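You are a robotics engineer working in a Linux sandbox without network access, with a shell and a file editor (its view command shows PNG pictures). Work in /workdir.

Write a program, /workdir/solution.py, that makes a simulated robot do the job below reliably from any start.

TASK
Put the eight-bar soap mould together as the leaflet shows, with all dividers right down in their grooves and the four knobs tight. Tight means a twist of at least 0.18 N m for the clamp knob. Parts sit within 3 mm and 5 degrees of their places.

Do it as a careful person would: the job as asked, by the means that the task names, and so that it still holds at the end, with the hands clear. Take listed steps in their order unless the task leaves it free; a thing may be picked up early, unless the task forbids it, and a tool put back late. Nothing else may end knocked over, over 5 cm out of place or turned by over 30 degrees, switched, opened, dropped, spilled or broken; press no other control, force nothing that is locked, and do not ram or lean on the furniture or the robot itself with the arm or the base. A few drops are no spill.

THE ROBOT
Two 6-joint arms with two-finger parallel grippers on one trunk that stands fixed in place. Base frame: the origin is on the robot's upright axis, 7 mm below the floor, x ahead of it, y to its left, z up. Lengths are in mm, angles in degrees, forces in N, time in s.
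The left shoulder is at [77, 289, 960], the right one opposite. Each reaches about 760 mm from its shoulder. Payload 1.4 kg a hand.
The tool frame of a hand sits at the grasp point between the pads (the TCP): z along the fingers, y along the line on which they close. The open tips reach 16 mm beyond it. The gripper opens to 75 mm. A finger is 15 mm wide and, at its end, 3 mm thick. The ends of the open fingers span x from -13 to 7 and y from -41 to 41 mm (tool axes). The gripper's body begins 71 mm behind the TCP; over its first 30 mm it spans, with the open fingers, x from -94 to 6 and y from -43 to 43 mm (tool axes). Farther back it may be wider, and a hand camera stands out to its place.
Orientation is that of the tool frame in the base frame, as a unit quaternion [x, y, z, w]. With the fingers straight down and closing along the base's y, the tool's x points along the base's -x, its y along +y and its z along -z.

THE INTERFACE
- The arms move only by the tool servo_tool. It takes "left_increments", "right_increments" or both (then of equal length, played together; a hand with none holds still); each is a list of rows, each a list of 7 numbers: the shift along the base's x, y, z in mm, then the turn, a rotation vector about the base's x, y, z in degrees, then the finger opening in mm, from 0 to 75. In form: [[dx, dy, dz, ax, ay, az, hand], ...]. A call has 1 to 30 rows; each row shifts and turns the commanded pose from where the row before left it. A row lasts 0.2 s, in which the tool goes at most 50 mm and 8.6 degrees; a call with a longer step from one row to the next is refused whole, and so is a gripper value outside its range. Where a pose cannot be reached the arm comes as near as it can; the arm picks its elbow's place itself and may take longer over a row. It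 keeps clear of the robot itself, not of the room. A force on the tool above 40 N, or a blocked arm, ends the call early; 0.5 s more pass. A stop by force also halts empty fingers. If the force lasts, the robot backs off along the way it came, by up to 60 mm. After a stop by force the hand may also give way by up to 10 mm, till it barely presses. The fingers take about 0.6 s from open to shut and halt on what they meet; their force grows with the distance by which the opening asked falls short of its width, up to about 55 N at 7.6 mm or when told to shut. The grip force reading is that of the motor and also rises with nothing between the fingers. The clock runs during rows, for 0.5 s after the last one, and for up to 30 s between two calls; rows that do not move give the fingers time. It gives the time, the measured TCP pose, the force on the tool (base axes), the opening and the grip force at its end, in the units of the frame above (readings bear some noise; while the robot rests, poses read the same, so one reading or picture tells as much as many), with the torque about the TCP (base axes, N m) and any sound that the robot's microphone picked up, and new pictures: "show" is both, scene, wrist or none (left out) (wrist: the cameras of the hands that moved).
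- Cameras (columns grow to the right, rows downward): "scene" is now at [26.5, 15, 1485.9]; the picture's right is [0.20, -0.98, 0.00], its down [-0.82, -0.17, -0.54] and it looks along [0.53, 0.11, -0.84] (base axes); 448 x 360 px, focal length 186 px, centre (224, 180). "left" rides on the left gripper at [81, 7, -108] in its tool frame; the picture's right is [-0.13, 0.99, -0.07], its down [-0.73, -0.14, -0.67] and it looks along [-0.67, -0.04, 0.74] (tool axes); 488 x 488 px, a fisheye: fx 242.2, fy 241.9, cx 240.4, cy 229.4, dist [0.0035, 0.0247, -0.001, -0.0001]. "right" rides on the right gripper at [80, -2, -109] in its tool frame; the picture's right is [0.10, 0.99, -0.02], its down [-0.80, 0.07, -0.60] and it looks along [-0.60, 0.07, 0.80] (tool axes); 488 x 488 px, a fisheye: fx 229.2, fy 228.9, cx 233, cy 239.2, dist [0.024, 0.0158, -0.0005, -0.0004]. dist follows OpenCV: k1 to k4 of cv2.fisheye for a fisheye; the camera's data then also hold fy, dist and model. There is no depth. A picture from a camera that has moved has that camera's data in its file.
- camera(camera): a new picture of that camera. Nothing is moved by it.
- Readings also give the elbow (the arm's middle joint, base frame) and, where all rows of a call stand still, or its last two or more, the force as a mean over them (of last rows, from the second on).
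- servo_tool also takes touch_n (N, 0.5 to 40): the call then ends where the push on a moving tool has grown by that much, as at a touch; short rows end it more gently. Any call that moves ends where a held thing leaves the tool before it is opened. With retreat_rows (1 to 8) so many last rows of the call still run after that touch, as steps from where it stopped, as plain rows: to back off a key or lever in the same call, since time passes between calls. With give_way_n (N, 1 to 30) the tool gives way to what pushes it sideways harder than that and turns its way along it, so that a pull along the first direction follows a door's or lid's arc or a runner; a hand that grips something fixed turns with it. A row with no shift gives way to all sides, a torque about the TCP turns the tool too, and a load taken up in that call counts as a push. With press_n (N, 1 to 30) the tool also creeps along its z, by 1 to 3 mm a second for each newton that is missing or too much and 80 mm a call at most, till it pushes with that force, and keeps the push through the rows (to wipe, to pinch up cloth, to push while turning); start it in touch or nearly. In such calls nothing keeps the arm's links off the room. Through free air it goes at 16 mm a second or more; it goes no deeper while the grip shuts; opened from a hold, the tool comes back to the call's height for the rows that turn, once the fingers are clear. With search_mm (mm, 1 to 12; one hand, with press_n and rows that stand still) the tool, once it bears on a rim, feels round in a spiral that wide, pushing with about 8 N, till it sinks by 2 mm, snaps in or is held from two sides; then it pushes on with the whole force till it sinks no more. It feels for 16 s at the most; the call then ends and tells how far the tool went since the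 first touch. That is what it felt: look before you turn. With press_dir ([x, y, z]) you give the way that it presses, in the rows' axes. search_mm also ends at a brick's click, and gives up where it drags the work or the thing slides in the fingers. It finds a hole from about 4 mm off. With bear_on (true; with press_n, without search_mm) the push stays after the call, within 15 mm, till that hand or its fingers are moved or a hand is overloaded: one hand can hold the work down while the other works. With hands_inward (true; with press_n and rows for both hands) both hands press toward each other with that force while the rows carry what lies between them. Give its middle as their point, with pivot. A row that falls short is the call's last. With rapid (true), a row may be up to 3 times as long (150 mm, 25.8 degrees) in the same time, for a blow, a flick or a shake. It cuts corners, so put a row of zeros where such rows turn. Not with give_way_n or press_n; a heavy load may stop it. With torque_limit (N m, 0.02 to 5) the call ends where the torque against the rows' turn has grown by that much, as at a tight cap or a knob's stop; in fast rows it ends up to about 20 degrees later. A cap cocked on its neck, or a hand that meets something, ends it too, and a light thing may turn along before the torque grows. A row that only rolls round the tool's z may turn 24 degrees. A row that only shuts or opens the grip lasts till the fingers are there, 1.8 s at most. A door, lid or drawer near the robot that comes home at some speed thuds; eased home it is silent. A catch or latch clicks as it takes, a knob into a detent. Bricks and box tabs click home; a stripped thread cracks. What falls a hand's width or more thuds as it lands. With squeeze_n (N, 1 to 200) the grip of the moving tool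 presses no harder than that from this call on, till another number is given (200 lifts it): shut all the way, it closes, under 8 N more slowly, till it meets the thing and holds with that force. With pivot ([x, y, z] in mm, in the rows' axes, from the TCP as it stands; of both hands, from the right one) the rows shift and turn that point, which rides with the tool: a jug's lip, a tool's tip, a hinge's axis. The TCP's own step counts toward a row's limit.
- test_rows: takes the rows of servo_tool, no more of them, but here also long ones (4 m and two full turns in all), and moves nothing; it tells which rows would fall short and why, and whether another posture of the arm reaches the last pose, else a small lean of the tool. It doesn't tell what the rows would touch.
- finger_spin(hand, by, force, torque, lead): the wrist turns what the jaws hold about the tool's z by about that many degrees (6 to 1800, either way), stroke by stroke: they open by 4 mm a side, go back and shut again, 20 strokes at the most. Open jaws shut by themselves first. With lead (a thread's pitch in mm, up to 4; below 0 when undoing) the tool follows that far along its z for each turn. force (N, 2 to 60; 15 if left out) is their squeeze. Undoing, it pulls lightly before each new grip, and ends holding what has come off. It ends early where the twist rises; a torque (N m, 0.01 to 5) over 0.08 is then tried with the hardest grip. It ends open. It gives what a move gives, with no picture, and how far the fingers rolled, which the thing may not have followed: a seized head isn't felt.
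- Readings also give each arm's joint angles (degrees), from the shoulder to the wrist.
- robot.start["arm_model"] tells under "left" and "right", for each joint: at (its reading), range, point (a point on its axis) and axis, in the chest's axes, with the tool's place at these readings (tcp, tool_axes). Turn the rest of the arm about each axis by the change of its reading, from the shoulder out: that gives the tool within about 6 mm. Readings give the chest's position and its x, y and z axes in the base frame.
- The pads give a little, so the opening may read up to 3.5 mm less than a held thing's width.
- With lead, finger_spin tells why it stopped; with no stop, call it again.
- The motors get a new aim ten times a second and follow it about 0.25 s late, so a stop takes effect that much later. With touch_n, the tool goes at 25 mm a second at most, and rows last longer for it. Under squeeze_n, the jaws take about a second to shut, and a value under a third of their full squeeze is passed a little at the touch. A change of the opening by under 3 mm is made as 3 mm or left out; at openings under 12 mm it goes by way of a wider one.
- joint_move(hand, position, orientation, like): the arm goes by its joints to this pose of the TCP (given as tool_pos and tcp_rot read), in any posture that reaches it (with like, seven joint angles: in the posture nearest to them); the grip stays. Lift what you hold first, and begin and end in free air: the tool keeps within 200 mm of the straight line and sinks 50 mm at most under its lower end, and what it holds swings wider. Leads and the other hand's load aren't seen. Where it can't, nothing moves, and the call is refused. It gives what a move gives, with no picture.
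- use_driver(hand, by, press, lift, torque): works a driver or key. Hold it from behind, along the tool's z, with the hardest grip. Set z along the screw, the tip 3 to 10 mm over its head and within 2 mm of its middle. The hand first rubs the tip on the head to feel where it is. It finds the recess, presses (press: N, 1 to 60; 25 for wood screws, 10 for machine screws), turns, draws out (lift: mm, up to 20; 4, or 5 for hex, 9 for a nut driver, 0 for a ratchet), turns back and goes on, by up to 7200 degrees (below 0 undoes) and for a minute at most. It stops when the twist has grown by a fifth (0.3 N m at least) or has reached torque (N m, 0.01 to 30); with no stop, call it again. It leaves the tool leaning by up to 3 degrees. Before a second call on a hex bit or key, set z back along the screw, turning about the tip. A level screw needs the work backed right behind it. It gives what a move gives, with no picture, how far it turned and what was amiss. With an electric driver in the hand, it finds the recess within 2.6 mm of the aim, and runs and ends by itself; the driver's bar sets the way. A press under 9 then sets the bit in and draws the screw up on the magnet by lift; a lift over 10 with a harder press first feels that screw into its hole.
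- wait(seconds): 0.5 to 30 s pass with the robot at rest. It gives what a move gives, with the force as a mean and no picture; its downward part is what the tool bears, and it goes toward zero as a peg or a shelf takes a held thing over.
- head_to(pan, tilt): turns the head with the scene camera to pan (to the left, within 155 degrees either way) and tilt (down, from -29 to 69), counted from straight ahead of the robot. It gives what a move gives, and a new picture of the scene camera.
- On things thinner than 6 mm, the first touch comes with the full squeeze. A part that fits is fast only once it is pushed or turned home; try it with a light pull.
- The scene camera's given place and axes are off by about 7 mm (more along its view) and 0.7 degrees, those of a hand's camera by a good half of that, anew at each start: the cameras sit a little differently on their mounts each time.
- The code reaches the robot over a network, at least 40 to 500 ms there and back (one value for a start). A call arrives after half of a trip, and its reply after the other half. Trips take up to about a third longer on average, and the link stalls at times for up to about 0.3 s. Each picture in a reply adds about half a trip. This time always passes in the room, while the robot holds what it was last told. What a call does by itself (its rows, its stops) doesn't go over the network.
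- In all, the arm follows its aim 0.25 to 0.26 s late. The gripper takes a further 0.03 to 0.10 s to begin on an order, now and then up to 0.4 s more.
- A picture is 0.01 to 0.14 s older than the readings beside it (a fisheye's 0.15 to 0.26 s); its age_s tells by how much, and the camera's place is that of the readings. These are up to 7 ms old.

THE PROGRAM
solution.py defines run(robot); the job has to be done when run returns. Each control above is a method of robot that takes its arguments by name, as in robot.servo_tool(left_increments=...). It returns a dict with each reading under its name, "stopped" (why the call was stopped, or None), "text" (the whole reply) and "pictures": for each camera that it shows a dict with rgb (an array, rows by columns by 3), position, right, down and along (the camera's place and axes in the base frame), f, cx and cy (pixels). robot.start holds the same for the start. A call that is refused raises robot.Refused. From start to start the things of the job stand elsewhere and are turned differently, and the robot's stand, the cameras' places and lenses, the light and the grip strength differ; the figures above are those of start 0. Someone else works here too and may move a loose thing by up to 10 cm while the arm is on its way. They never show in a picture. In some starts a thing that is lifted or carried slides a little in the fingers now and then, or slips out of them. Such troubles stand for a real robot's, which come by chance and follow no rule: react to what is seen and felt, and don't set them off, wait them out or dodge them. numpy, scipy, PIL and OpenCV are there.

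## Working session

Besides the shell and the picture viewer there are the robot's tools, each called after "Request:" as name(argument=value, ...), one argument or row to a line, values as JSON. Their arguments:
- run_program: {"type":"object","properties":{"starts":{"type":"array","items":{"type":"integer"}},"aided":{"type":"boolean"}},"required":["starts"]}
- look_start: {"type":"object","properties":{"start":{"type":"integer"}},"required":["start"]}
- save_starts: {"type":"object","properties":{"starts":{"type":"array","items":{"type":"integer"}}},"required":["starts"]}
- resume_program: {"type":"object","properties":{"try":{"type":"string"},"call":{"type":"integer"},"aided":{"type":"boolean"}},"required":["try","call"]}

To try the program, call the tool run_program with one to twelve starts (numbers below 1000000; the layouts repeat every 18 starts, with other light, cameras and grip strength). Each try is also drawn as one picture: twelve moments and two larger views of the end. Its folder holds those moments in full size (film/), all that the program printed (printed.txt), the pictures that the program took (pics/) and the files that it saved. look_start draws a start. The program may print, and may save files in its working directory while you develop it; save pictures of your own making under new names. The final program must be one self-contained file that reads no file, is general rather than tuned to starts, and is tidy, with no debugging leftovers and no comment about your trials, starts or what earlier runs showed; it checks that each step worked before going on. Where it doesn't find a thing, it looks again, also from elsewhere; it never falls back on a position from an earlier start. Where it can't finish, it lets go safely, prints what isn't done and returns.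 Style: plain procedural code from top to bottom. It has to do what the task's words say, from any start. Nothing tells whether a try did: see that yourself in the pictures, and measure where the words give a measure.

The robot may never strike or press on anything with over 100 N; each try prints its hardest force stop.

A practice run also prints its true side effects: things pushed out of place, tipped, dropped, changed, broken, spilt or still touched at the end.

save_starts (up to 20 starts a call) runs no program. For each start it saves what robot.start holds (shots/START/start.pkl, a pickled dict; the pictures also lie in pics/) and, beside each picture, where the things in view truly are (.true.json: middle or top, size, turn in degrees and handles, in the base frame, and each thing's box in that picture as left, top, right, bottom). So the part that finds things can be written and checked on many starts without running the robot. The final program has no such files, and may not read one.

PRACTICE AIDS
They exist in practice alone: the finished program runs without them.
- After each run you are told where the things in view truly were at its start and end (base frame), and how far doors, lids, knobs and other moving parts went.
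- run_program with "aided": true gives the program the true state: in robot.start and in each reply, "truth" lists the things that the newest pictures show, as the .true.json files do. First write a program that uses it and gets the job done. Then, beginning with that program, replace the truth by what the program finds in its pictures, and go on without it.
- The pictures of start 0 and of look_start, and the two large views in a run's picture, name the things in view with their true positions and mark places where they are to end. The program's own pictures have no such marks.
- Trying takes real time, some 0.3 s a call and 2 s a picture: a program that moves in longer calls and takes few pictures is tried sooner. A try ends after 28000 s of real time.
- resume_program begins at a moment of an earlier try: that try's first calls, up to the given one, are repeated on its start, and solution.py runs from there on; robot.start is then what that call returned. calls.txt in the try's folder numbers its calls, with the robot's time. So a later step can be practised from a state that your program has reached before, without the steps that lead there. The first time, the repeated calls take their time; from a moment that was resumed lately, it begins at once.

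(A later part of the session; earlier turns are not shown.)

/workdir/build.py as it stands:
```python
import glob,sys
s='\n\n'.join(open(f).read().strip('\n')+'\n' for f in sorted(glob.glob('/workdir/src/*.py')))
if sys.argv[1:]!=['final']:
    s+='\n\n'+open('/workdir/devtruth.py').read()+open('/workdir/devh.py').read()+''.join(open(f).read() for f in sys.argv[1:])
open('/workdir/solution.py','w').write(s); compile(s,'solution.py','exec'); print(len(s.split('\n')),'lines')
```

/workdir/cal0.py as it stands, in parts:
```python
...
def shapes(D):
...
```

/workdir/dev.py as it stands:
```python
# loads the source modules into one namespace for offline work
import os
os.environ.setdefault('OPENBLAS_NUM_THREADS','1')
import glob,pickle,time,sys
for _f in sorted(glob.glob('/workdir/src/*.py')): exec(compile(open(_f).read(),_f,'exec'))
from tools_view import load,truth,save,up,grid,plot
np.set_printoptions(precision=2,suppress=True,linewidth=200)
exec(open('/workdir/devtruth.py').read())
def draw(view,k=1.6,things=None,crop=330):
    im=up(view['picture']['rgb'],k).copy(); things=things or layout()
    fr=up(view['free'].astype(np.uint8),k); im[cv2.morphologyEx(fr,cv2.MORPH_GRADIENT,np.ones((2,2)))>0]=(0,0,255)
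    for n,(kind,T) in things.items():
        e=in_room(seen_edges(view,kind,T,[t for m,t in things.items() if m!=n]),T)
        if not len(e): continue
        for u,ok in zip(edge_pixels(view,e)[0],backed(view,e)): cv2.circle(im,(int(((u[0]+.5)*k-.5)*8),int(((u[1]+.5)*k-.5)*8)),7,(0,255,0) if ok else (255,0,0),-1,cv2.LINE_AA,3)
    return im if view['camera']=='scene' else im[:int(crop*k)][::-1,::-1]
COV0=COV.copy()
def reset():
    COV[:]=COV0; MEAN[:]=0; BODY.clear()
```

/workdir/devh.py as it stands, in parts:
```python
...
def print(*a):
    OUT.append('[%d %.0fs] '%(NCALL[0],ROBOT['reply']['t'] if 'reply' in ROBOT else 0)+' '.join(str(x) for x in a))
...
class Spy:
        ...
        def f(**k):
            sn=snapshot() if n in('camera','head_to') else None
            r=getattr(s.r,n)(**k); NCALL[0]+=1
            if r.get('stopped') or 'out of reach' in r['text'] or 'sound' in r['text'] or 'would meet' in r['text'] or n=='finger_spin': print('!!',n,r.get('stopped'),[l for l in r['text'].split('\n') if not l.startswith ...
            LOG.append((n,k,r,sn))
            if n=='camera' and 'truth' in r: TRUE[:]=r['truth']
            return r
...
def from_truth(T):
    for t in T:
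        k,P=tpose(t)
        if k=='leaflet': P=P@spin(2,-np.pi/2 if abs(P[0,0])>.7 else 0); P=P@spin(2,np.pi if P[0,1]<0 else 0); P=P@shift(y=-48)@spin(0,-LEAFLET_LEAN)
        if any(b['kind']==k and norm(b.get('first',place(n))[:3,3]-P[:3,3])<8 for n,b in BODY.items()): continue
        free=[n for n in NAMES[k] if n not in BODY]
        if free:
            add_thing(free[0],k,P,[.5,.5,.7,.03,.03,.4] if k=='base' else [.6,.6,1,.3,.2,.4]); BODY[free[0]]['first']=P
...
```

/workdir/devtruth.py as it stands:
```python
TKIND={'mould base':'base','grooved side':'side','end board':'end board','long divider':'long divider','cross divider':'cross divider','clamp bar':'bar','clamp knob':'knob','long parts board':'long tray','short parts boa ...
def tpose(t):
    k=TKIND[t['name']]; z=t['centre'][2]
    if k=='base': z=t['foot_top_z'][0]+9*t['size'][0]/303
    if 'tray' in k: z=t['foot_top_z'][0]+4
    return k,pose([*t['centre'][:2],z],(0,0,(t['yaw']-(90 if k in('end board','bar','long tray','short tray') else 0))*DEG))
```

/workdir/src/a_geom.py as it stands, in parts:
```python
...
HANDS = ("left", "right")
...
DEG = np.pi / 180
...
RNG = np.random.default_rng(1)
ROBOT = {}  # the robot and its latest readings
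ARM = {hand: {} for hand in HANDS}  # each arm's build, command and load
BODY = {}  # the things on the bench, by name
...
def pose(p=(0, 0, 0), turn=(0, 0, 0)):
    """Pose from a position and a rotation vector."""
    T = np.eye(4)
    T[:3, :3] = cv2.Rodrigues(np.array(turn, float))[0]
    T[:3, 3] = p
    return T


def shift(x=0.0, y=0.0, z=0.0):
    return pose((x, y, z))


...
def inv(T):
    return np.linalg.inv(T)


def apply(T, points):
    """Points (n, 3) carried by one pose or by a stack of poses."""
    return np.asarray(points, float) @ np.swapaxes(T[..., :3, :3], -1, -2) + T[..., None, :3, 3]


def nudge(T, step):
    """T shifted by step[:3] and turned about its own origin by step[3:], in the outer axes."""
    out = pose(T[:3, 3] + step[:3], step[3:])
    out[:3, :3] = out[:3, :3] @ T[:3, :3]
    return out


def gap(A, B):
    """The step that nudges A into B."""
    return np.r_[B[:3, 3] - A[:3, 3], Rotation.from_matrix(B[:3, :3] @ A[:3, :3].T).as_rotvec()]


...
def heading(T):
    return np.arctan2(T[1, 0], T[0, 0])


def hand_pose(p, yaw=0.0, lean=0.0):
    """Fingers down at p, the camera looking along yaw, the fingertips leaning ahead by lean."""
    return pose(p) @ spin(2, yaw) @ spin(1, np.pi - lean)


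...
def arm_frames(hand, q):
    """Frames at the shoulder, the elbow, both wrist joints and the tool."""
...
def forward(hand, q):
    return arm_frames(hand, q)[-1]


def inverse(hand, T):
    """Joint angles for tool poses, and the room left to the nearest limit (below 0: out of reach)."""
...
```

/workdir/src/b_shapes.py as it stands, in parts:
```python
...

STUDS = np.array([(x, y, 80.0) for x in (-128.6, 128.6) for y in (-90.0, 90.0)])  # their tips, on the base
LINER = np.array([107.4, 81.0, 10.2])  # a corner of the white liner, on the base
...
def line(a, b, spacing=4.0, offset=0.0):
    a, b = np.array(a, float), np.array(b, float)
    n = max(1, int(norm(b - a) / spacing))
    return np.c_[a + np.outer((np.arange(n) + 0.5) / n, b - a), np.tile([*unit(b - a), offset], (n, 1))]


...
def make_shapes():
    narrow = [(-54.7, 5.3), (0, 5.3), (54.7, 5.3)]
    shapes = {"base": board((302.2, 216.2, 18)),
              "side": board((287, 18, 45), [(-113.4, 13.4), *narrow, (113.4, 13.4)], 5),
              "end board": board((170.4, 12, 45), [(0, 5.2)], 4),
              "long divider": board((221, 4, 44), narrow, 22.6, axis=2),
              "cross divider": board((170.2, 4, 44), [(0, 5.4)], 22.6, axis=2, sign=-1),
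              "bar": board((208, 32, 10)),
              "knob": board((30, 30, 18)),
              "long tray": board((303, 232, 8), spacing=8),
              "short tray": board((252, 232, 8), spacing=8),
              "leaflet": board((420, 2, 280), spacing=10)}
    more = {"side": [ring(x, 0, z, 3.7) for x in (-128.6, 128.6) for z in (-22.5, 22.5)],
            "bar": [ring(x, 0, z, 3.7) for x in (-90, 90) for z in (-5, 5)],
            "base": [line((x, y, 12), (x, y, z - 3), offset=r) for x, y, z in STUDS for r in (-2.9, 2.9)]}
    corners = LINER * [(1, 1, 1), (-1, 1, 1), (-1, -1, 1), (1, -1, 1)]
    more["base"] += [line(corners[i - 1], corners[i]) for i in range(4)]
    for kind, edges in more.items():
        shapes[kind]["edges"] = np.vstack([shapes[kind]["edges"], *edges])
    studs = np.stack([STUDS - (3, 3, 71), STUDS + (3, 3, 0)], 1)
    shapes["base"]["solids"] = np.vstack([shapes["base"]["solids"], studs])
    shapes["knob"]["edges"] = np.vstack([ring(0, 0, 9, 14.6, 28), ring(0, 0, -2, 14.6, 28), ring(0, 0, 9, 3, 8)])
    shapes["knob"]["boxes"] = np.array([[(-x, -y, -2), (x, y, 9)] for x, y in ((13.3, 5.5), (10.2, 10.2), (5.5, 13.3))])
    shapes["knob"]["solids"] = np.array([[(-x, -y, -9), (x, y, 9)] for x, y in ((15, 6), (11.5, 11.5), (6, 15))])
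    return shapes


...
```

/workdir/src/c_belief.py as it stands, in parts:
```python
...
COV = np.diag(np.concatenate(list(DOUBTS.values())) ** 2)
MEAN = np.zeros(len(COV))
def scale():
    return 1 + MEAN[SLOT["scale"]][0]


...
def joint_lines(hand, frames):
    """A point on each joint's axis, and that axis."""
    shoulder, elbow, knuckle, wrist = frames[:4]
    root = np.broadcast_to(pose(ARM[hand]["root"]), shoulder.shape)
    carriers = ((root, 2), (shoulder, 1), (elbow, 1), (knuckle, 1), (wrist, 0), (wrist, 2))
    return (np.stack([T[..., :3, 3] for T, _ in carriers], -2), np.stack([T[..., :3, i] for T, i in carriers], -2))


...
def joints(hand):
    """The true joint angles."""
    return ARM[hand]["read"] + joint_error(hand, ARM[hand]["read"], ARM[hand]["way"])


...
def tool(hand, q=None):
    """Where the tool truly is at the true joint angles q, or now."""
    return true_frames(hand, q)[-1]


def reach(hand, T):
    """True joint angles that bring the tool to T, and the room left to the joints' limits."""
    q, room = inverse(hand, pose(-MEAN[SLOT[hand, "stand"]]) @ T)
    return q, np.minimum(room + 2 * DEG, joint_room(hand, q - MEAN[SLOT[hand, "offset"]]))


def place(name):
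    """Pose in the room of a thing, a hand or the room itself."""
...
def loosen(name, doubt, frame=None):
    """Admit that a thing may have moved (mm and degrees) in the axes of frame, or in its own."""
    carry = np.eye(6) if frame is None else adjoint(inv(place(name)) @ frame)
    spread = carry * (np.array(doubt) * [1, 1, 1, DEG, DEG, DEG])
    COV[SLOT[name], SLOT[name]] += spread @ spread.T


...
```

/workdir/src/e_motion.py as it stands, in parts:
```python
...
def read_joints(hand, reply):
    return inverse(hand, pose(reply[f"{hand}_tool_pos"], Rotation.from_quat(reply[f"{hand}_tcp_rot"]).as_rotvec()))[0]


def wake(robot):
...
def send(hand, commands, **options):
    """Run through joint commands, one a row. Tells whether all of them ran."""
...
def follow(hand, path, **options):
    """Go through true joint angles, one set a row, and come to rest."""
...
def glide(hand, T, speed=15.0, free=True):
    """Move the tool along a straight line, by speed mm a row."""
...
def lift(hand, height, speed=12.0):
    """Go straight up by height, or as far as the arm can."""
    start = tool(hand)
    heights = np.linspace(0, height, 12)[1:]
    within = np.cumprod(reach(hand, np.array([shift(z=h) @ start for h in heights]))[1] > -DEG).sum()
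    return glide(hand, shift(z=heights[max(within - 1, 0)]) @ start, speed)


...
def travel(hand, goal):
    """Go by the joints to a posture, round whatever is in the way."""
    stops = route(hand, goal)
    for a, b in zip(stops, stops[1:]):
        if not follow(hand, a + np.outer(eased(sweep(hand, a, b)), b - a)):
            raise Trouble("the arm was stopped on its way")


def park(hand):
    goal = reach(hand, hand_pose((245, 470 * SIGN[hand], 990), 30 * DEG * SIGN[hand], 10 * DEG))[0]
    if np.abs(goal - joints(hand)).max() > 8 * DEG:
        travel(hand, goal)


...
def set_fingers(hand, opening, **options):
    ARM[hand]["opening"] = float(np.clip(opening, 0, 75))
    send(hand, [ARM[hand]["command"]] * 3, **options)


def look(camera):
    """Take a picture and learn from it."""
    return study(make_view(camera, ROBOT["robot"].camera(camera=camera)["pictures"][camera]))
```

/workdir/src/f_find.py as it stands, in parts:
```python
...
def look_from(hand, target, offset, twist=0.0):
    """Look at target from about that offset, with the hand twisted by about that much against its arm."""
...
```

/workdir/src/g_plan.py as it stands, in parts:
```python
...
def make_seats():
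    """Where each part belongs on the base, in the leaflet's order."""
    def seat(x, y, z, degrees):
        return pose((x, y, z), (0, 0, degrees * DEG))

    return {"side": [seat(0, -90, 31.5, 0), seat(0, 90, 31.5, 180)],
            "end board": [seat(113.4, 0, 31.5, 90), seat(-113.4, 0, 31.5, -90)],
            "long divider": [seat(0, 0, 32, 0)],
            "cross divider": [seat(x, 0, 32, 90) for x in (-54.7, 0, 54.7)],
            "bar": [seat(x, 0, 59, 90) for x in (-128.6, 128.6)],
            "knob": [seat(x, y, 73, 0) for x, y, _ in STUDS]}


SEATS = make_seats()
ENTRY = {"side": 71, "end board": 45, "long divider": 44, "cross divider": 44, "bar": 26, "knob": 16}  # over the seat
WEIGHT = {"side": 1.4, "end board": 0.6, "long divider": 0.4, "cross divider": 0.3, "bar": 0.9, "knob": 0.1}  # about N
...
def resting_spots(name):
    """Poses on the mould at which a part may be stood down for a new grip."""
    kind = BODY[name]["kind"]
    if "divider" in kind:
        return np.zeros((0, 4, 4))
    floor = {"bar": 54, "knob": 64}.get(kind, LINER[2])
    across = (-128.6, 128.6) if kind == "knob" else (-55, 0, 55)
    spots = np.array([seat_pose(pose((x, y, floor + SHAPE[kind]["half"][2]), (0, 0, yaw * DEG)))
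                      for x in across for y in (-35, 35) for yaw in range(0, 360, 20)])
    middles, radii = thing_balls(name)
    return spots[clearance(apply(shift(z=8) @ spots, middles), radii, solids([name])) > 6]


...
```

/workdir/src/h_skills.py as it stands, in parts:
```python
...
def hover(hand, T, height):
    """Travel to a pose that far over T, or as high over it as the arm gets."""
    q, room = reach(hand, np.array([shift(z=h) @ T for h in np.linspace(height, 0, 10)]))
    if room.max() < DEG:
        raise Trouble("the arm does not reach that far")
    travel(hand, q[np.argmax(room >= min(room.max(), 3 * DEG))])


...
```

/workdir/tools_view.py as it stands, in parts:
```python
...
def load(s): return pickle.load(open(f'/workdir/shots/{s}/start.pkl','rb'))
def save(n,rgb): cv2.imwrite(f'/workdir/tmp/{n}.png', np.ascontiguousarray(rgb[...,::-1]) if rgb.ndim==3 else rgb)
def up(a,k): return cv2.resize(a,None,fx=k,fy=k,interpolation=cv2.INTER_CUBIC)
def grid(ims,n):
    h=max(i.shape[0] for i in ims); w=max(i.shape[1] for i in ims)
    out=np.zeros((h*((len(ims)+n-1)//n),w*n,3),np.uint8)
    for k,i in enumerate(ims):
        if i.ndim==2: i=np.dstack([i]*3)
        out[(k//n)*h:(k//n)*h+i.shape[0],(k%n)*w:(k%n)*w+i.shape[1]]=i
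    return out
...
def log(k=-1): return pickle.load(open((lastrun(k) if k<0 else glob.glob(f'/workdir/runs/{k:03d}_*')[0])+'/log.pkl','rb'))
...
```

```bash
cd /workdir; grep -v "look [lrs] .*[0-9] $" runs/010_start0/out.txt | sed -E 's/look ([lr]) .* (held)/look \1 \2/' | cut -c1-110 | head -175
```

```text
[29 63s] scale 0.9993297764730369 ['base', 'side 1', 'bar 1', 'side 2', 'bar 2', 'long divider', 'end board 1'
[29 63s] side 1 take left 5.0
[29 63s] take side 1 left
[45 88s]   look l held [ 1.8 -0.1 13.9  0.1  0.2  0.2] w17.8
[45 88s] side 1 rest left 5.0
[45 88s] rest left side 1
[49 101s]   look l held [ 2.7  0.2 14.6  0.1  0.1  0.2] w17.8
[51 106s] let_go left side 1
[55 111s] side 1 take left 0.0
[55 111s] take side 1 left
[65 129s]   look l held [ 1.5 -0.3 11.6  0.3 -0.2  0.2] w17.8
[65 129s] side 1 seat left 0.0
[65 129s] seat_part left side 1
[69 138s]   look l held [ 1.7 -0.2 12.4  0.4  0.3  0.1] w17.8
[71 140s]   look l held [ 1.5 -0.1 12.6  0.4  0.9  0.2] w17.8
[71 140s]    trim [ 0.7  0.4 -2.5 -0.1 -0.5 -0.2]
[72 142s]    trim [-0.9 -0.7 -3.8 -0.1  0.3  0.2]
[73 143s]    trim [ 0.7 -0.1 -2.1 -0.4 -0.1 -0.1]
[74 144s]    trim [-0.5 -0.3 -1.5 -0.1  0.2  0.1]
[75 145s]    trim [ 0.9 -0.5 -0.2 -0.3 -0.3 -0.4]
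[77 146s]   look l held [ 1.4 -0.1 12.5  0.5  1.2  0.2] w17.8
[77 146s]    lined [ 0.2  0.3 -1.  -0.  -0.3  0.1]
[78 148s]    at [-0.4  0.7 59.6 -0.  -0.1 -0.4] entry 71.0
[78 148s]    at [-0.4  0.7 59.6 -0.  -0.1 -0.4] entry 71.0
[79 153s]    at [ 1.1  0.4  4.8  0.3 -0.2 -0.2] entry 71.0
[81 159s]   look l held [ 1.5 -0.1 13.1  0.5  2.3  0.3] w17.8
[81 159s]    at [-0.2  0.2  3.9 -0.2 -1.3 -0. ] entry 71.0
[81 159s] let_go left side 1 base
[85 165s]    at [-0.5  0.8  1.6 -0.2 -0.5 -0. ] entry 71.0
[85 165s] side 2 take left 0.6
[85 165s] take side 2 left
[96 182s]   look l held [ 0.   0.2 13.  -0.1 23.8  0. ] w17.9
[96 182s] side 2 seat left 0.5
[96 182s] seat_part left side 2
[100 190s]   look l held [ 0.1  0.2 13.3 -0.1 23.7 -0. ] w17.9
[102 192s]   look l held [-0.1  0.3 13.1 -0.1 23.7 -0. ] w17.9
[102 192s]    trim [ 2.6  0.9 -5.4  0.6 -0.2  0.2]
[103 194s]    trim [ 2.3  0.7 -1.1  0.3 -0.6  0.2]
[104 195s]    trim [ 0.9 -0.4 -1.2  0.1 -0.3 -0.2]
[105 196s]    trim [ 0.9  0.5 -2.4  0.4 -0.2  0.3]
[106 197s]    trim [ 0.6  0.2 -2.   0.3 -0.3 -0.1]
[107 198s]    trim [ 0.6  0.4 -2.2  0.2 -0.2  0.1]
[108 199s]    trim [-0.3 -1.1 -1.  -0.1  0.  -0.3]
[109 200s]    trim [ 1.6  0.8 -5.3  0.4 -0.6  0.3]
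[110 201s]    lined [ 1.   2.6 -1.8  0.6 -0.3 -0.1]
[111 203s]    at [ 1.1  0.3 65.6  0.3 -0.5  0.4] entry 71.0
[111 203s]    at [ 1.1  0.3 65.6  0.3 -0.5  0.4] entry 71.0
[112 208s]    at [-0.9 -0.4 -0.2  0.2 -0.1  0. ] entry 71.0
[113 208s]   look l held [-0.   0.2 13.2 -0.  23.6  0.1] w17.9
[113 208s]    at [-0.2  0.7  0.2  0.2  0.1 -0. ] entry 71.0
[113 208s] let_go left side 2 base
[117 213s]    at [0.1 1.1 1.2 0.5 0.2 0.1] entry 71.0
[117 213s] end board 1 take right 0.0
[117 213s] take end board 1 right
[128 234s]   look r held [-0.1 -0.7 12.6  0.2 -0.1  0.1] w11.5
[128 234s] end board 1 seat right 0.0
[128 234s] seat_part right end board 1
[131 238s]   look r held [-0.3 -0.6 12.8  0.2  0.3  0.1] w11.5
[133 241s]   look r held [-0.2 -0.6 12.9  0.2  0.3  0.1] w11.5
[133 241s]    trim [-1.  -1.  -1.6 -0.2  0.6 -0.2]
[134 243s]    trim [ 0.8 -0.5 -1.4 -0.1  0.1  0.2]
[135 244s]    trim [-0.1  1.8 -1.4 -0.   0.   0.2]
[136 245s]    trim [ 0.6  0.8 -1.6  0.1 -0.  -0.3]
[137 246s]    trim [ 0.8 -2.5 -0.5 -0.5 -0.1  0.1]
[138 247s]    trim [ 3.2  3.4  1.9  0.7 -0.9 -0. ]
[139 248s]    trim [-0.4 -1.4  0.1 -0.4  0.1  0.2]
[140 248s]    trim [-0.   0.5 -2.8  0.3  0.1 -0.3]
[141 250s]    lined [ 0.4 -0.   1.5 -0.2 -0.3  0.2]
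[142 252s]    at [-0.2  0.4 36.4  0.3  0.2 -0.3] entry 45.0
[142 252s]    at [-0.2  0.4 36.4  0.3  0.2 -0.3] entry 45.0
[143 256s]    at [ 0.   1.3  2.5  0.2 -0.3  0.1] entry 45.0
[145 262s]   look r held [-0.4 -0.5 13.3  0.2  0.7  0. ] w11.5
[145 262s]    at [ 0.8 -0.6  2.  -0.2 -0.2 -0.2] entry 45.0
[145 262s] let_go right end board 1 base
[149 268s]    at [ 1.  -0.7  1.5 -0.5 -0.7 -0. ] entry 45.0
[149 268s] end board 2 take right 5.0
[149 268s] take end board 2 right
[163 288s]   look r held [-1.7 -0.4 15.5  0.2 -7.8 -0. ] w11.5
[163 288s] end board 2 rest right 5.0
[163 288s] rest right end board 2
[166 295s]   look r held [-1.3 -0.4 15.1  0.2 -7.9 -0.1] w11.5
[168 300s] let_go right end board 2
[172 306s] end board 2 take left 0.0
[172 306s] take end board 2 left
[189 333s]   look l held [-1.5  0.5 13.4  0.8  1.2  0.4] w11.5
[189 333s] end board 2 seat left 0.0
[189 333s] seat_part left end board 2
[192 339s]   look l held [-1.4  0.5 13.4  0.8  1.2  0.3] w11.5
[194 342s]   look l held [-1.4  0.6 13.3  0.8  1.1  0.3] w11.5
[194 342s]    trim [-3.1  0.2  0.9 -0.1  0.1  0.3]
[195 344s]    trim [-1.5  0.6 -2.   0.1  0.1  0. ]
[196 345s]    trim [ 3.1 -2.5 -1.3 -0.7 -0.9 -0.3]
[197 346s]    trim [ 1.2 -0.3 -1.2  0.1 -0.7  0.4]
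[198 347s]    trim [ 0.4 -2.  -1.8 -0.5 -0.3  0.1]
[199 348s]    trim [ 1.2 -0.  -1.6 -0.1 -0.5 -0.2]
[200 349s]    trim [-0.8 -2.8 -1.8 -0.5 -0.1  0.6]
[201 350s]    trim [-0.7 -1.6 -2.2 -0.1 -0.  -0. ]
[202 351s]    lined [-1.6 -0.   0.8 -0.1 -0.   0.2]
[203 353s]    at [-4.3  1.5 43.8  0.2  0.5  0.1] entry 45.0
[204 359s]    at [-5.5  1.  42.4  0.1  1.1  0.2] entry 45.0
[206 361s]   look l held [-1.5  0.6 13.2  0.8  0.8  0.3] w11.5
[206 361s]    trim [-3.6  1.1  1.7  0.1  0.8 -0.2]
[207 362s]    trim [-0.3 -0.4 -0.2 -0.2 -0.3  0.4]
[209 364s]   look l held [-1.5  0.6 13.1  0.8  0.7  0.3] w11.5
[209 364s]    lined [-0.3 -0.2 -0.  -0.  -0.1 -0.2]
[210 366s]    at [-0.2  0.9 44.1 -0.1 -0.2 -0.1] entry 45.0
[211 373s]    at [-0.1  0.9 37.7 -0.2 -0.6  0. ] entry 45.0
[212 376s]    at [-0.7 -0.1  1.   0.1 -0.8  0. ] entry 45.0
[213 376s]   look l held [-1.6  0.5 13.   0.8  0.6  0.3] w11.5
[213 376s]    at [-0.7  0.3  1.7  0.2 -0.6 -0.1] entry 45.0
[213 376s] let_go left end board 2 base
[217 382s]    at [-0.5  1.   1.6  0.1 -0.6  0. ] entry 45.0
[217 382s] long divider take left 0.0
[217 382s] take long divider left
[231 400s]   look l held [-0.3  0.2 14.5  0.1 -0.3  0.1] w3.4
[231 400s] long divider seat left 0.0
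[231 400s] seat_part left long divider
[234 408s]   look l held [-0.   0.1 14.8  0.  -0.7  0. ] w3.4
[236 411s]   look l held [ 0.1  0.  14.9  0.  -1.1  0. ] w3.4
[236 411s]    trim [-0.9 -1.9 -0.3 -0.   0.7  0.2]
[237 412s]    trim [ 1.6 -0.2  0.5  0.1 -0.2  0.2]
[238 413s]    trim [-2.7 -2.9  0.1 -0.6  0.5 -0. ]
[239 414s]    trim [ 1.7  1.1 -2.9  0.3 -0.2 -0.2]
[240 415s]    trim [-0.   0.7  0.2  0.2  0.   0.3]
[241 416s]    trim [-0.6 -1.9 -0.2 -0.5  0.1 -0.3]
[242 417s]    trim [ 1.3 -0.5  0.3  0.2  0.1  0.5]
[243 418s]    trim [ 0.8 -3.1  1.6 -0.3  0.  -0.2]
[244 419s]    lined [-1.4 -2.5  0.4 -0.5  0.5  0.2]
[245 421s]    at [-2.4 -4.7 45.  -1.   0.5 -0.2] entry 44.0
[246 428s]    at [ 1.8 -2.1 42.8 -0.4 -0.5  0. ] entry 44.0
[248 429s]   look l held [ 0.1 -0.  15.1  0.  -1.4  0. ] w3.4
[248 429s]    trim [ 0.3 -2.4  1.5 -0.3  0.1  0.1]
[249 430s]    trim [-0.2 -2.3  1.3 -0.2  0.3  0.1]
[250 431s]    trim [ 0.4 -2.9  0.4 -0.6  0.2  0. ]
[251 432s]    trim [-0.3 -2.   1.6 -0.1  0.  -0. ]
[252 433s]    trim [-0.8 -1.  -0.1 -0.1  0.4  0.1]
[253 434s]    trim [ 1.1 -1.3  1.  -0.  -0.4 -0.2]
[254 435s]    trim [-1.1 -1.2 -1.2 -0.2  0.2  0.1]
[255 436s]    trim [-0.   0.9 -0.5  0.3  0.1 -0.5]
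[256 437s]    lined [-1.1 -3.4 -0.8 -0.8  0.1 -0.1]
[257 440s]    at [-4.1 -3.7 42.2 -1.   1.1 -0. ] entry 44.0
[258 446s]    at [-5.  -6.3 42.2 -1.8  1.4  0.2] entry 44.0
[260 448s]   look l held [ 0.1  0.  15.3  0.  -2.3  0. ] w3.4
[260 448s]    trim [-1.8 -3.1 -1.8 -0.2  0.8 -0.3]
[261 449s]    trim [ 1.3 -1.8  0.7 -0.2 -0.1  0.2]
[262 450s]    trim [-1.2 -1.7  0.1 -0.2  0.3 -0.4]
[263 451s]    trim [ 1.9  1.1 -0.3  0.1 -0.3  0. ]
[264 452s]    trim [-2.1 -1.  -0.8 -0.3  0.6  0.2]
[265 453s]    trim [ 0.9 -0.4 -1.3 -0.  -0.3 -0.2]
[266 454s]    trim [-1.5 -0.1  1.   0.2  0.3 -0.2]
[267 455s]    trim [-1.2 -2.7 -0.2 -0.8  0.4  0. ]
[268 456s]    lined [-1.  -0.2  0.3  0.1  0.2  0.1]
[269 458s]    at [-0.7 -0.7 40.9  0.   0.1 -0.4] entry 44.0
[270 465s]    at [-0.9 -0.7 40.  -0.3  0.4  0.2] entry 44.0
[271 468s]    at [-0.2 -0.9 21.9 -0.9  0.2  0.1] entry 44.0
[273 474s]   look l held [ 0.1  0.  15.2  0.1 -2.8  0. ] w3.4
[273 474s]    at [-1.1 -0.6 15.4 -0.7  1.2  0.2] entry 44.0
[273 474s] let_go left long divider base
[277 480s]    at [-0.9 -1.  15.  -0.1  0.6  0.3] entry 44.0
[277 480s] cross divider 1 take right 0.6
[277 480s] take cross divider 1 right
[294 505s]   look r held [23.8  0.2 15.5  0.2 32.8  0. ] w3.4
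[294 505s] cross divider 1 seat right 0.0
[294 505s] seat_part right cross divider 1
[297 510s]   look r held [25.1  0.3 16.1  0.1 32.1  0.1] w3.4
[299 513s]   look r held [25.3  0.4 16.3  0.1 32.1  0. ] w3.4
[299 513s]    trim [-0.6 -0.2  5.8 -0.1  0.2  0.1]
[300 515s]    trim [ 0.2 -1.1  5.3 -0.1  0.3  0.1]
[301 516s]    trim [ 0.  -0.5  4.7  0.   0.3  0.3]
[302 517s]    trim [-0.  -0.7  4.9 -0.   0.4  0.2]
[303 518s]    trim [-0.  -0.6  4.8 -0.   0.4  0.2]
[304 518s]    trim [-0.  -0.6  4.8 -0.   0.4  0.2]
[305 520s]    trim [-0.  -0.6  4.8 -0.   0.4  0.2]
[306 520s]    trim [-0.  -0.6  4.8 -0.   0.4  0.2]
[307 521s]    lined [-0.  -0.6  4.8 -0.   0.4  0.2]
```

```bash
cd /workdir && grep -E "lined| at |seat_part|let_go|!!" runs/010_start2/out.txt | uniq | cut -c1-100 | tail -42; grep -A4 "take cross divider 3" runs/010_start2/out.txt | cut -c1-200; python - <<'E'
from dev import *
import zlib
L=pickle.load(open('runs/010_start0/log.pkl','rb'))
print([ (i,n) for i,(n,k,r,s) in enumerate(L) if n=='camera'][-22:])
save('a',grid([up(L[i][2]['pictures'][L[i][1]['camera']]['rgb'][:330],1.5)[::-1,::-1] for i in (77,236,273,277)],2))
E
```

```text
[110 240s]    at [-1.3  0.3  1.1 -0.1 -0.1 -0.2] entry 67.6
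[111 240s]    at [ 0.  -0.   1.4  0.3  0.3  0. ] entry 67.6
[111 240s] let_go left side 2 base
[115 246s]    at [-0.2 -0.3 -0.2  0.1  0.1 -0.1] entry 67.6
[131 275s] seat_part right end board 1
[144 293s]    lined [-0.9 -1.2 -1.5 -0.2  0.3 -0.3]
[145 295s]    at [-0.4  1.6 42.7  0.3  0.1 -0. ] entry 42.8
[146 302s]    at [ 1.3  1.1 34.1 -0.2 -0.5 -0.1] entry 42.8
[147 305s]    at [ 0.3  0.8  1.2  0.6 -0.1 -0. ] entry 42.8
[148 305s]    at [ 1.6  0.1  1.1  0.4 -0.2  0. ] entry 42.8
[148 305s] let_go right end board 1 base
[152 312s]    at [ 1.8 -0.   1.7 -0.2 -0.6  0. ] entry 42.8
[174 354s] let_go right end board 2
[193 389s] seat_part left end board 2
[205 408s]    lined [-0.5 -0.3 -0.7 -0.   0.1  0.1]
[206 411s]    at [ 0.3  0.8 35.   0.1 -0.2  0.4] entry 42.8
[207 414s]    at [-0.6  1.2  0.3 -0.2 -0.1  0.1] entry 42.8
[208 414s]    at [-0.3  1.   1.3  0.3  0.9  0. ] entry 42.8
[208 414s] let_go left end board 2 base
[212 421s]    at [ 0.1  0.9  2.7  0.6  0.9 -0. ] entry 42.8
[224 440s] seat_part left long divider
[237 460s]    lined [-0.5 -0.4  1.1  0.1  0.  -0.3]
[238 463s]    at [-0.8 -0.6 35.4 -0.1  0.1  0.1] entry 41.9
[239 466s]    at [-1.9 -0.9  0.9 -0.2  0.6 -0.3] entry 41.9
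[240 466s]    at [-1.3 -0.5  0.8 -0.1  0.4 -0.6] entry 41.9
[240 466s] let_go left long divider base
[244 473s]    at [-1.3 -0.6  0.4  0.9  0.5 -0.4] entry 41.9
[261 502s] seat_part right cross divider 1
[274 522s]    lined [-0.9  1.2 -1.7  0.1  0.2  0.3]
[275 524s]    at [-0.1 -0.8 37.5  0.1  0.2  0.1] entry 41.9
[276 528s]    at [ 0.9 -0.8  8.8 -0.7 -0.5 -0.1] entry 41.9
[278 534s]    at [-0.7  0.5  0.9 -0.1  0.2 -0.2] entry 41.9
[278 534s] let_go right cross divider 1 base
[282 541s]    at [-1.2  1.   1.6  0.   0.7 -0.3] entry 41.9
[299 567s] seat_part right cross divider 2
[312 586s]    lined [ 0.1  0.2 -0.6  0.   0.   0.3]
[313 589s]    at [-0.5  0.7 38.4  0.4  0.1 -0.3] entry 41.9
[314 596s]    at [-0.4  0.1 36.3 -0.5  0.  -0.1] entry 41.9
[315 599s]    at [ 0.3 -1.1  8.4 -0.3  0.2 -0.1] entry 41.9
[317 606s]    at [-1.2  0.7  1.1  0.1  0.3  0.4] entry 41.9
[317 606s] let_go right cross divider 2 base
[321 612s]    at [-1.4  0.7  1.3  0.3  0.3  0.3] entry 41.9
[321 612s] take cross divider 3 right
[324 619s]   look r bae:0.47/133 si2:0.53/124 en1:0.82/100 shy:0.28/105 cr3:0.17/143 
[326 621s]   look r bae:0.53/115 si2:0.59/114 en1:0.92/78 shy:0.27/94 cr3:0.16/147 
[335 635s] Traceback (most recent call last):
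  File "solution.py", line 1391, in run
[(206, 'camera'), (209, 'camera'), (213, 'camera'), (217, 'camera'), (219, 'camera'), (221, 'camera'), (231, 'camera'), (234, 'camera'), (236, 'camera'), (248, 'camera'), (260, 'camera'), (273, 'camera'), (277, 'camera'), (280, 'camera'), (282, 'camera'), (294, 'camera'), (297, 'camera'), (299, 'camera'), (311, 'camera'), (323, 'camera'), (324, 'camera'), (328, 'camera')]
```

View /workdir/tmp/a.png

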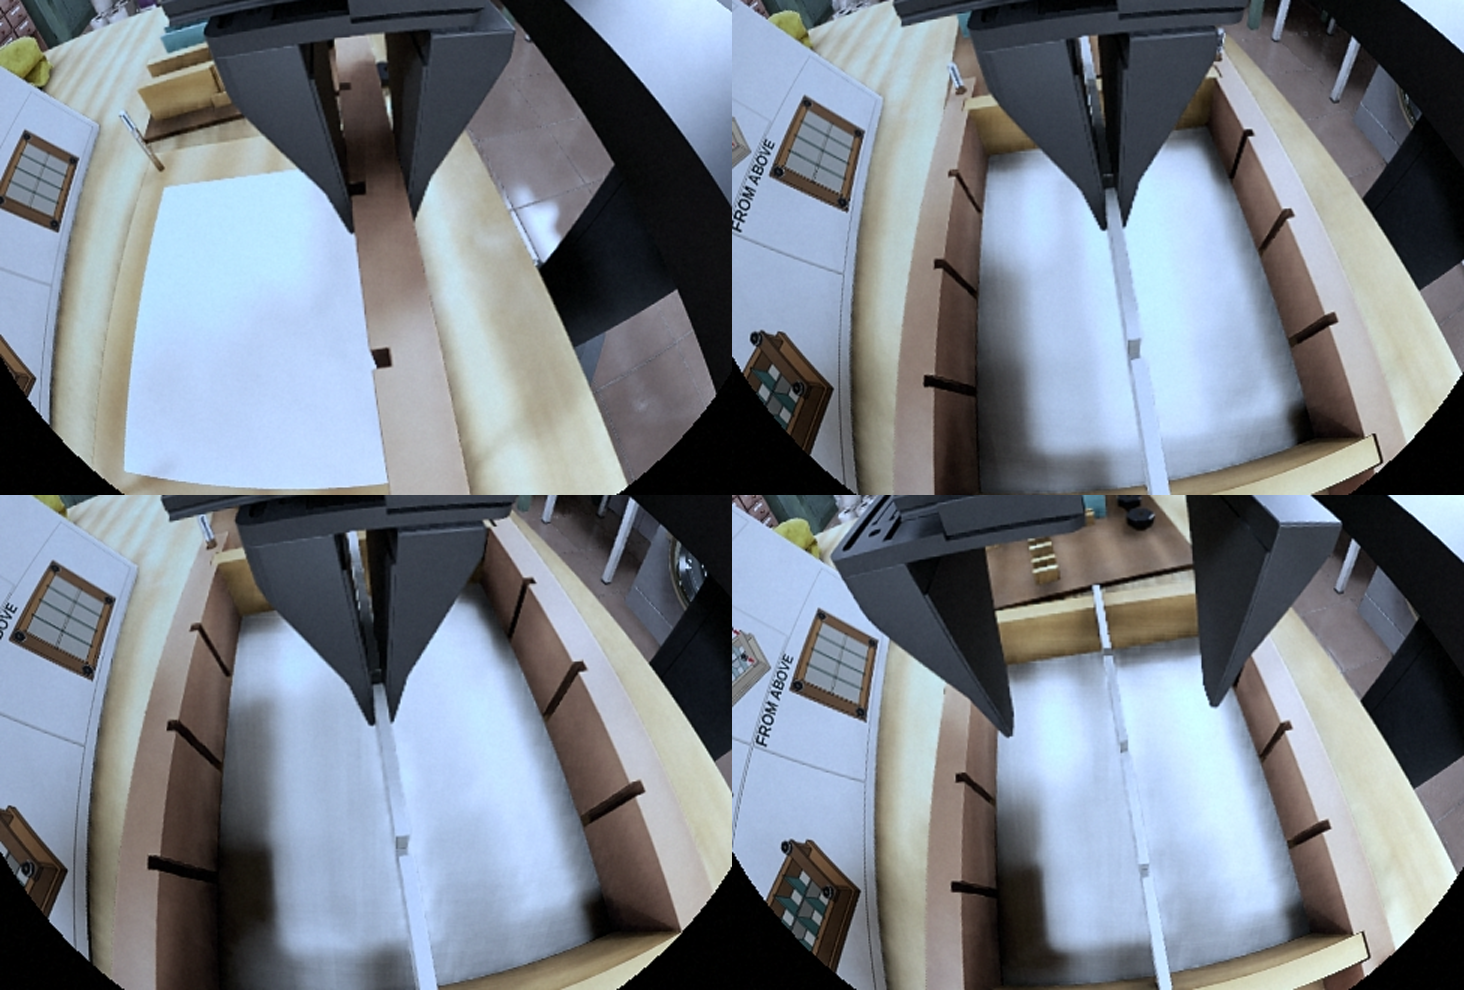

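```bash
cd /workdir && cat >> dev.py <<'E'
import zlib
def getlog(k,st=None): return pickle.load(open(glob.glob('/workdir/runs/%03d_start%s/log.pkl'%(k,'*' if st is None else st))[0],'rb'))
def restore(b):
    s=pickle.loads(zlib.decompress(b)); MEAN[:]=s['MEAN']; COV[:]=s['COV']; BODY.clear(); BODY.update(s['BODY']); ROBOT.update(s['ROBOT'])
    for h in HANDS: ARM[h].clear(); ARM[h].update(s['ARM'][h])
def moves(L):
    class R: start=L[0][2]
    wake(R); C={h:forward(h,ARM[h]['read']) for h in HANDS}; Q={h:ARM[h]['read'] for h in HANDS}; out=[]
    for i,e in enumerate(L):
        n,k,r=e[:3]
        if n!='servo_tool': continue
        for h in HANDS:
            if h+'_increments' in k:
                c=[C[h]]
                for row in k[h+'_increments']: c.append(nudge(c[-1],np.array(row[:6])*[1,1,1,DEG,DEG,DEG]))
                C[h]=c[-1]; q=read_joints(h,r); p,a=joint_lines(h,arm_frames(h,q)); tcp=forward(h,q)[:3,3]
                tau=np.cross(a,tcp-p)@r[h+'_force']/1000+a@r[h+'_wrist_torque']
                out.append(dict(i=i,h=h,c=inverse(h,np.array(c))[0]/DEG,q0=Q[h]/DEG,q1=q/DEG,tau=tau,r=r))
            Q[h]=read_joints(h,r)
    return out
def scat(sets,lim,w=330,title='',ylim=None):
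    im=np.full((w,w,3),255,np.uint8); ylim=ylim or lim; f=lambda x,y:(int(w/2+x/lim*w/2),int(w/2-y/ylim*w/2))
    for g in np.arange(-10,10.1,.5): cv2.line(im,f(g,-ylim),f(g,ylim),(225,)*3 if g else (0,0,0)); cv2.line(im,f(-lim,g),f(lim,g),(225,)*3 if g else (0,0,0))
    for (X,Y),c in zip(sets,[(255,0,0),(0,150,0),(0,0,255),(200,0,200)]):
        for x,y in zip(X,Y): cv2.circle(im,f(np.clip(x,-lim*.98,lim*.98),y),2,c,-1)
    cv2.putText(im,title,(5,14),0,.5,(0,0,0)); cv2.rectangle(im,(0,0),(w-1,w-1),(0,0,0)); return im
E
python - <<'E'
from dev import *
M=[moves(getlog(10,s)) for s in(0,2)]
S=[[m for m in Ms if m['h']==h and len(m['c'])<=4] for Ms in M for h in HANDS]
S2=[[m for m in Ms if m['h']==h and len(m['c'])>5] for Ms in M for h in HANDS]
ims=[scat([([m['c'][-1,j]-m['q0'][j] for m in s],[m['c'][-1,j]-m['q1'][j] for m in s]) for s in S],2.5 if j in(1,2) else 1.5,250,'j%d e1 vs e0'%(j+1)) for j in range(6)]
ims+=[scat([([m['c'][-1,j]-m['c'][-4,j] for m in s],[m['c'][-1,j]-m['q1'][j] for m in s]) for s in S2],2.5 if j in(1,2) else 1.5,250,'j%d e1 vs laststep'%(j+1)) for j in range(6)]
ims+=[scat([([m['c'][-1,j]-m['q1'][j] for m in s+t],[m['tau'][j] for m in s+t]) for s,t in zip(S,S2)],2.5 if j in(1,2) else 1.5,250,'j%d tau vs e1'%(j+1),3 if j<3 else .3) for j in range(6)]
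save('a',grid(ims,6))
for m in M[0]:
    if m['i'] in(271,272,79,80,143): print(m['i'],m['r'][m['h']+'_force'],m['c'][-1]-m['q1'])
E
```

```text
79 [-0.8, 0.3, 6.6] [-0.24  1.69  1.15 -1.85  0.55  0.6 ]
80 [-2.2, 1.3, 4.6] [ 0.24  1.39  0.34 -0.83 -0.29 -0.44]
143 [1.4, 0.3, 3.7] [ 0.21  1.48  0.93 -1.27 -0.62  0.54]
271 [-0.5, -1.4, 10.4] [-0.16  2.92  2.43 -4.08  0.21 -0.83]
272 [1.0, -2.2, 6.3] [-0.45  0.56  1.7  -2.91 -0.37  0.4 ]
```

View /workdir/tmp/a.png

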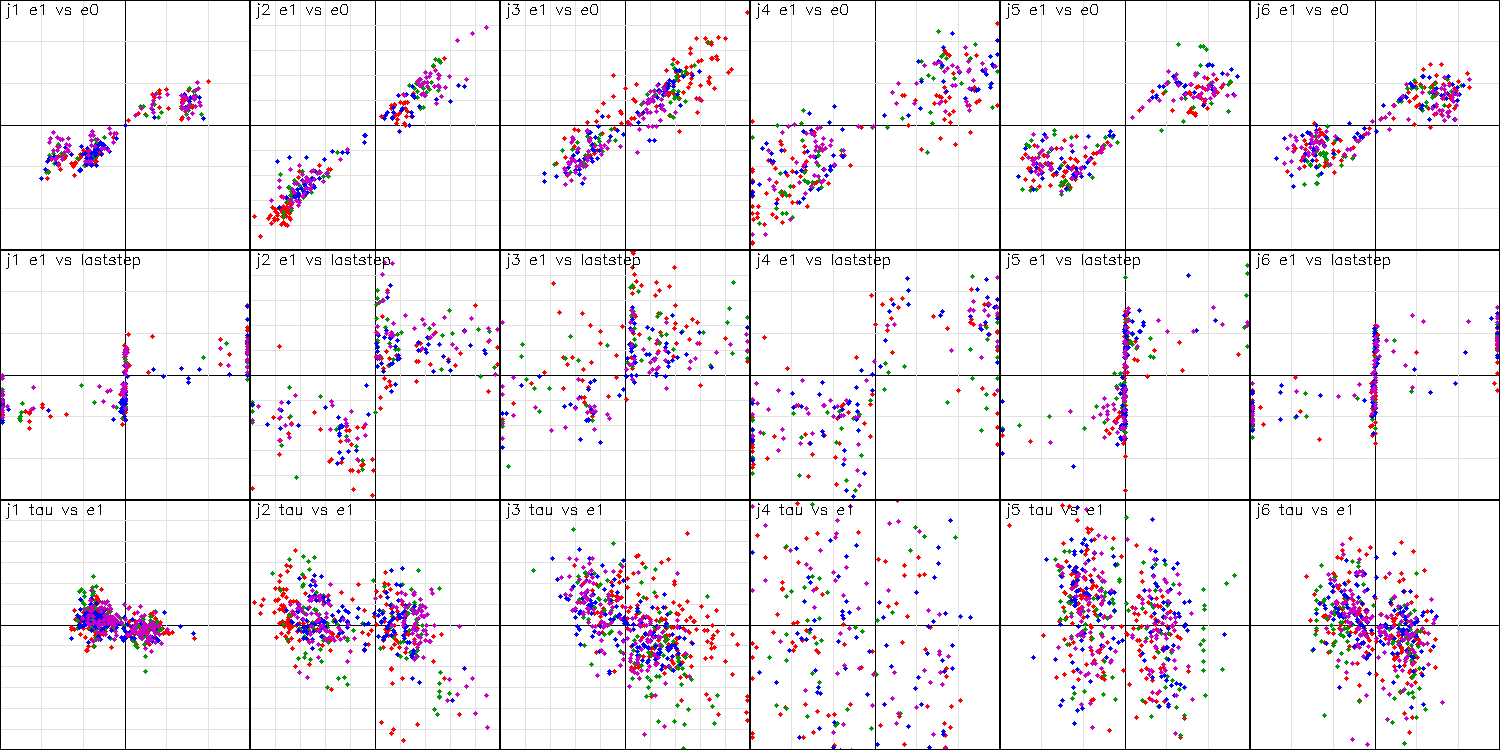

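```bash
cd /workdir && python - <<'E'
s=open('src/b_shapes.py').read()
s=s.replace('(x, y, 80.0)','(x, y, 79.0)').replace('STUDS - (3, 3, 71)','STUDS - (3, 3, 70)')
s=s.replace('''    studs = np.stack''','''    shapes["base"]["half"] = np.array([151.5, 108.5, 10])
    studs = np.stack''').replace('np.vstack([shapes["base"]["solids"], studs])','np.vstack([[[-shapes["base"]["half"], shapes["base"]["half"]]], studs])')
open('src/b_shapes.py','w').write(s)
s=open('src/g_plan.py').read()
s=s.replace('31.5','32.5').replace(', 32, ',', 32.2, ').replace('0, 59, 90','0, 60, 90').replace('y, 73, 0','y, 74, 0').replace('"side": 71','"side": 69').replace('"bar": 26, "knob": 16','"bar": 24, "knob": 14').replace('divider": 44','divider": 45').replace('{"bar": 54, "knob": 64}','{"bar": 55, "knob": 65}')
open('src/g_plan.py','w').write(s)
E
cat > x2.py <<'E'
def devrun(robot):
    wake(robot); from_truth(robot.start['truth'])
    W=np.array([.35,1.1,.7,-.7,.6,.5])*DEG
    V=[(1,2,.3,12),(1,3,.5,16),(2,1.6,.3,16),(2,1.5,.3,28),(1,2.2,.5,28),(1,4,1,12)]
    h='left'; park('right')
    T=hand_pose((440,150,880),-60*DEG,10*DEG); travel(h,reach(h,T)[0]); E={}
    for v in V:
        for k in range(9):
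            q=reach(h,nudge(T,RNG.normal(size=6)*[1.5,1.5,1.5,.003,.003,.003]))[0]
            send(h,[q+W*a*(-1)**(i//v[0]) for i,a in enumerate(np.linspace(v[1],v[2],v[3]))]+[q])
            E.setdefault(v,[]).append(np.r_[gap(forward(h,q),forward(h,ARM[h]['read']))[:3],10*(ARM[h]['read']-q)/DEG])
        print(v,np.mean(E[v][1:],0),np.std(E[v][1:],0))
    if place('base')[0,3]>530:
        b=place('base')[:3,3]
        for off,tw in(((-80,60,290),0),((-130,130,230),50)): look_from(h,b,np.array(off),tw*DEG)
        p=apply(place('base'),STUDS*scale()); p=p[np.argmax(p[:,1]-p[:,0])]
        T=hand_pose(p-[0,0,25]); ARM[h]['opening']=30; hover(h,T,70); glide(h,T,8); set_fingers(h,0)
        for k in range(4):
            glide(h,shift(-45)@tool(h)@inv(pose(turn=gap(T,tool(h))[3:]*0)) if 0 else shift(-30*(k+1))@T,4,free=False); loosen('base',[15,15,0,0,0,6]); look(h); print('base',place('base')[:2,3],heading(place('base'))/DEG,gap(T,tool(h))/[1,1,1,DEG,DEG,DEG])
        follow(h,[joints(h)]); set_fingers(h,30); lift(h,70); park(h)
E
python build.py x2.py
```

```text
1417 lines
```

Request:
run_program(
  starts=[0,17],
  aided=true,
)

```text
start 0: the program ran to its end; ended at 276 s after 60 calls; force stops 0; side effects: none; picture: runs/011_start0/film.png
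truly, at the start (base frame, mm): mould base middle [423.0, 66.0, 791.0], turned -88.0 degrees; grooved side middle [404.0, 344.0, 777.0], turned -162.0 degrees; clamp bar middle [396.0, 487.0, 760.0], turned -73.0 degrees; grooved side middle [418.0, 302.0, 777.0], turned -162.0 degrees; clamp bar middle [377.0, 426.0, 760.0], turned -77.0 degrees; long divider middle [391.0, 385.0, 777.0], turned -162.0 degrees; end board middle [476.0, -158.0, 777.0], turned 98.0 degrees; end board middle [482.0, -201.0, 777.0], turned 98.0 degrees; cross divider middle [490.0, -259.0, 777.0], turned -175.0 degrees; cross divider middle [495.0, -287.0, 777.0], turned -172.0 degrees; cross divider middle [488.0, -318.0, 777.0], turned -169.0 degrees; clamp knob middle [308.0, -156.0, 757.0], turned 25.0 degrees; clamp knob middle [369.0, -229.0, 764.0], turned -92.0 degrees; clamp knob middle [373.0, -281.0, 764.0], turned 162.0 degrees; clamp knob middle [357.0, -353.0, 764.0], turned -157.0 degrees; long parts board middle [390.0, 386.0, 759.0], turned -72.0 degrees
truly, at the end (base frame, mm): mould base middle [423.0, 66.0, 791.0], turned -88.0 degrees; grooved side middle [404.0, 344.0, 777.0], turned -162.0 degrees; clamp bar middle [396.0, 487.0, 760.0], turned -73.0 degrees; grooved side middle [418.0, 302.0, 777.0], turned -162.0 degrees; clamp bar middle [377.0, 426.0, 760.0], turned -77.0 degrees; long divider middle [391.0, 385.0, 777.0], turned -162.0 degrees; end board middle [476.0, -158.0, 777.0], turned 98.0 degrees; end board middle [482.0, -201.0, 777.0], turned 98.0 degrees; cross divider middle [490.0, -259.0, 777.0], turned -175.0 degrees; cross divider middle [495.0, -287.0, 777.0], turned -172.0 degrees; cross divider middle [488.0, -318.0, 777.0], turned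 -169.0 degrees; clamp knob middle [308.0, -156.0, 757.0], turned 25.0 degrees; clamp knob middle [369.0, -229.0, 764.0], turned -92.0 degrees; clamp knob middle [373.0, -281.0, 764.0], turned 162.0 degrees; clamp knob middle [357.0, -353.0, 764.0], turned -157.0 degrees; long parts board middle [390.0, 386.0, 759.0], turned -72.0 degrees
[60 276s] (1, 4, 1, 12) [-0.2  1.3  0.8  1.8  0.2 -2.1  4.3 -1.4 -3.3] [0.9 0.5 0.6 0.9 1.6 2.8 2.  1.2 1.4]
[60 276s] real 210 cpu 1

start 17: the program ran to its end; ended at 326 s after 79 calls; force stops 0; side effects: none; picture: runs/011_start17/film.png
truly, at the start (base frame, mm): mould base middle [540.0, 152.0, 781.0], turned -81.0 degrees; grooved side middle [455.0, 459.0, 769.0], turned -180.0 degrees; clamp bar middle [465.0, 591.0, 752.0], turned 90.0 degrees; grooved side middle [453.0, 415.0, 769.0], turned -179.0 degrees; clamp bar middle [477.0, 536.0, 752.0], turned 96.0 degrees; long divider middle [472.0, 490.0, 768.0], turned 179.0 degrees; end board middle [509.0, -51.0, 769.0], turned 105.0 degrees; end board middle [519.0, -90.0, 769.0], turned 105.0 degrees; cross divider middle [520.0, -115.0, 768.0], turned -164.0 degrees; cross divider middle [539.0, -168.0, 768.0], turned -165.0 degrees; cross divider middle [549.0, -207.0, 768.0], turned -165.0 degrees; clamp knob middle [374.0, -67.0, 756.0], turned -156.0 degrees; clamp knob middle [407.0, -154.0, 756.0], turned -52.0 degrees; clamp knob middle [423.0, -203.0, 756.0], turned -119.0 degrees; clamp knob middle [396.0, -223.0, 752.0], turned 169.0 degrees; long parts board middle [465.0, 504.0, 751.0], turned -90.0 degrees
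truly, at the end (base frame, mm): mould base middle [517.0, 161.0, 781.0], turned -72.0 degrees; grooved side middle [455.0, 459.0, 769.0], turned -180.0 degrees; clamp bar middle [465.0, 591.0, 752.0], turned 90.0 degrees; grooved side middle [453.0, 415.0, 769.0], turned -179.0 degrees; clamp bar middle [477.0, 536.0, 752.0], turned 96.0 degrees; long divider middle [472.0, 490.0, 768.0], turned 179.0 degrees; end board middle [509.0, -51.0, 769.0], turned 105.0 degrees; end board middle [519.0, -90.0, 769.0], turned 105.0 degrees; cross divider middle [520.0, -115.0, 768.0], turned -164.0 degrees; cross divider middle [539.0, -168.0, 768.0], turned -165.0 degrees; cross divider middle [549.0, -207.0, 768.0], turned -165.0 degrees; clamp knob middle [374.0, -67.0, 756.0], turned -156.0 degrees; clamp knob middle [407.0, -154.0, 756.0], turned -52.0 degrees; clamp knob middle [423.0, -203.0, 756.0], turned -119.0 degrees; clamp knob middle [396.0, -223.0, 752.0], turned 169.0 degrees; long parts board middle [465.0, 504.0, 751.0], turned -90.0 degrees
[75 317s] base [517.5 149.6] -72.61507562338531 [-118.    -1.1    2.7   -0.1    0.7   -0.5]
[79 326s] real 257 cpu 6
```

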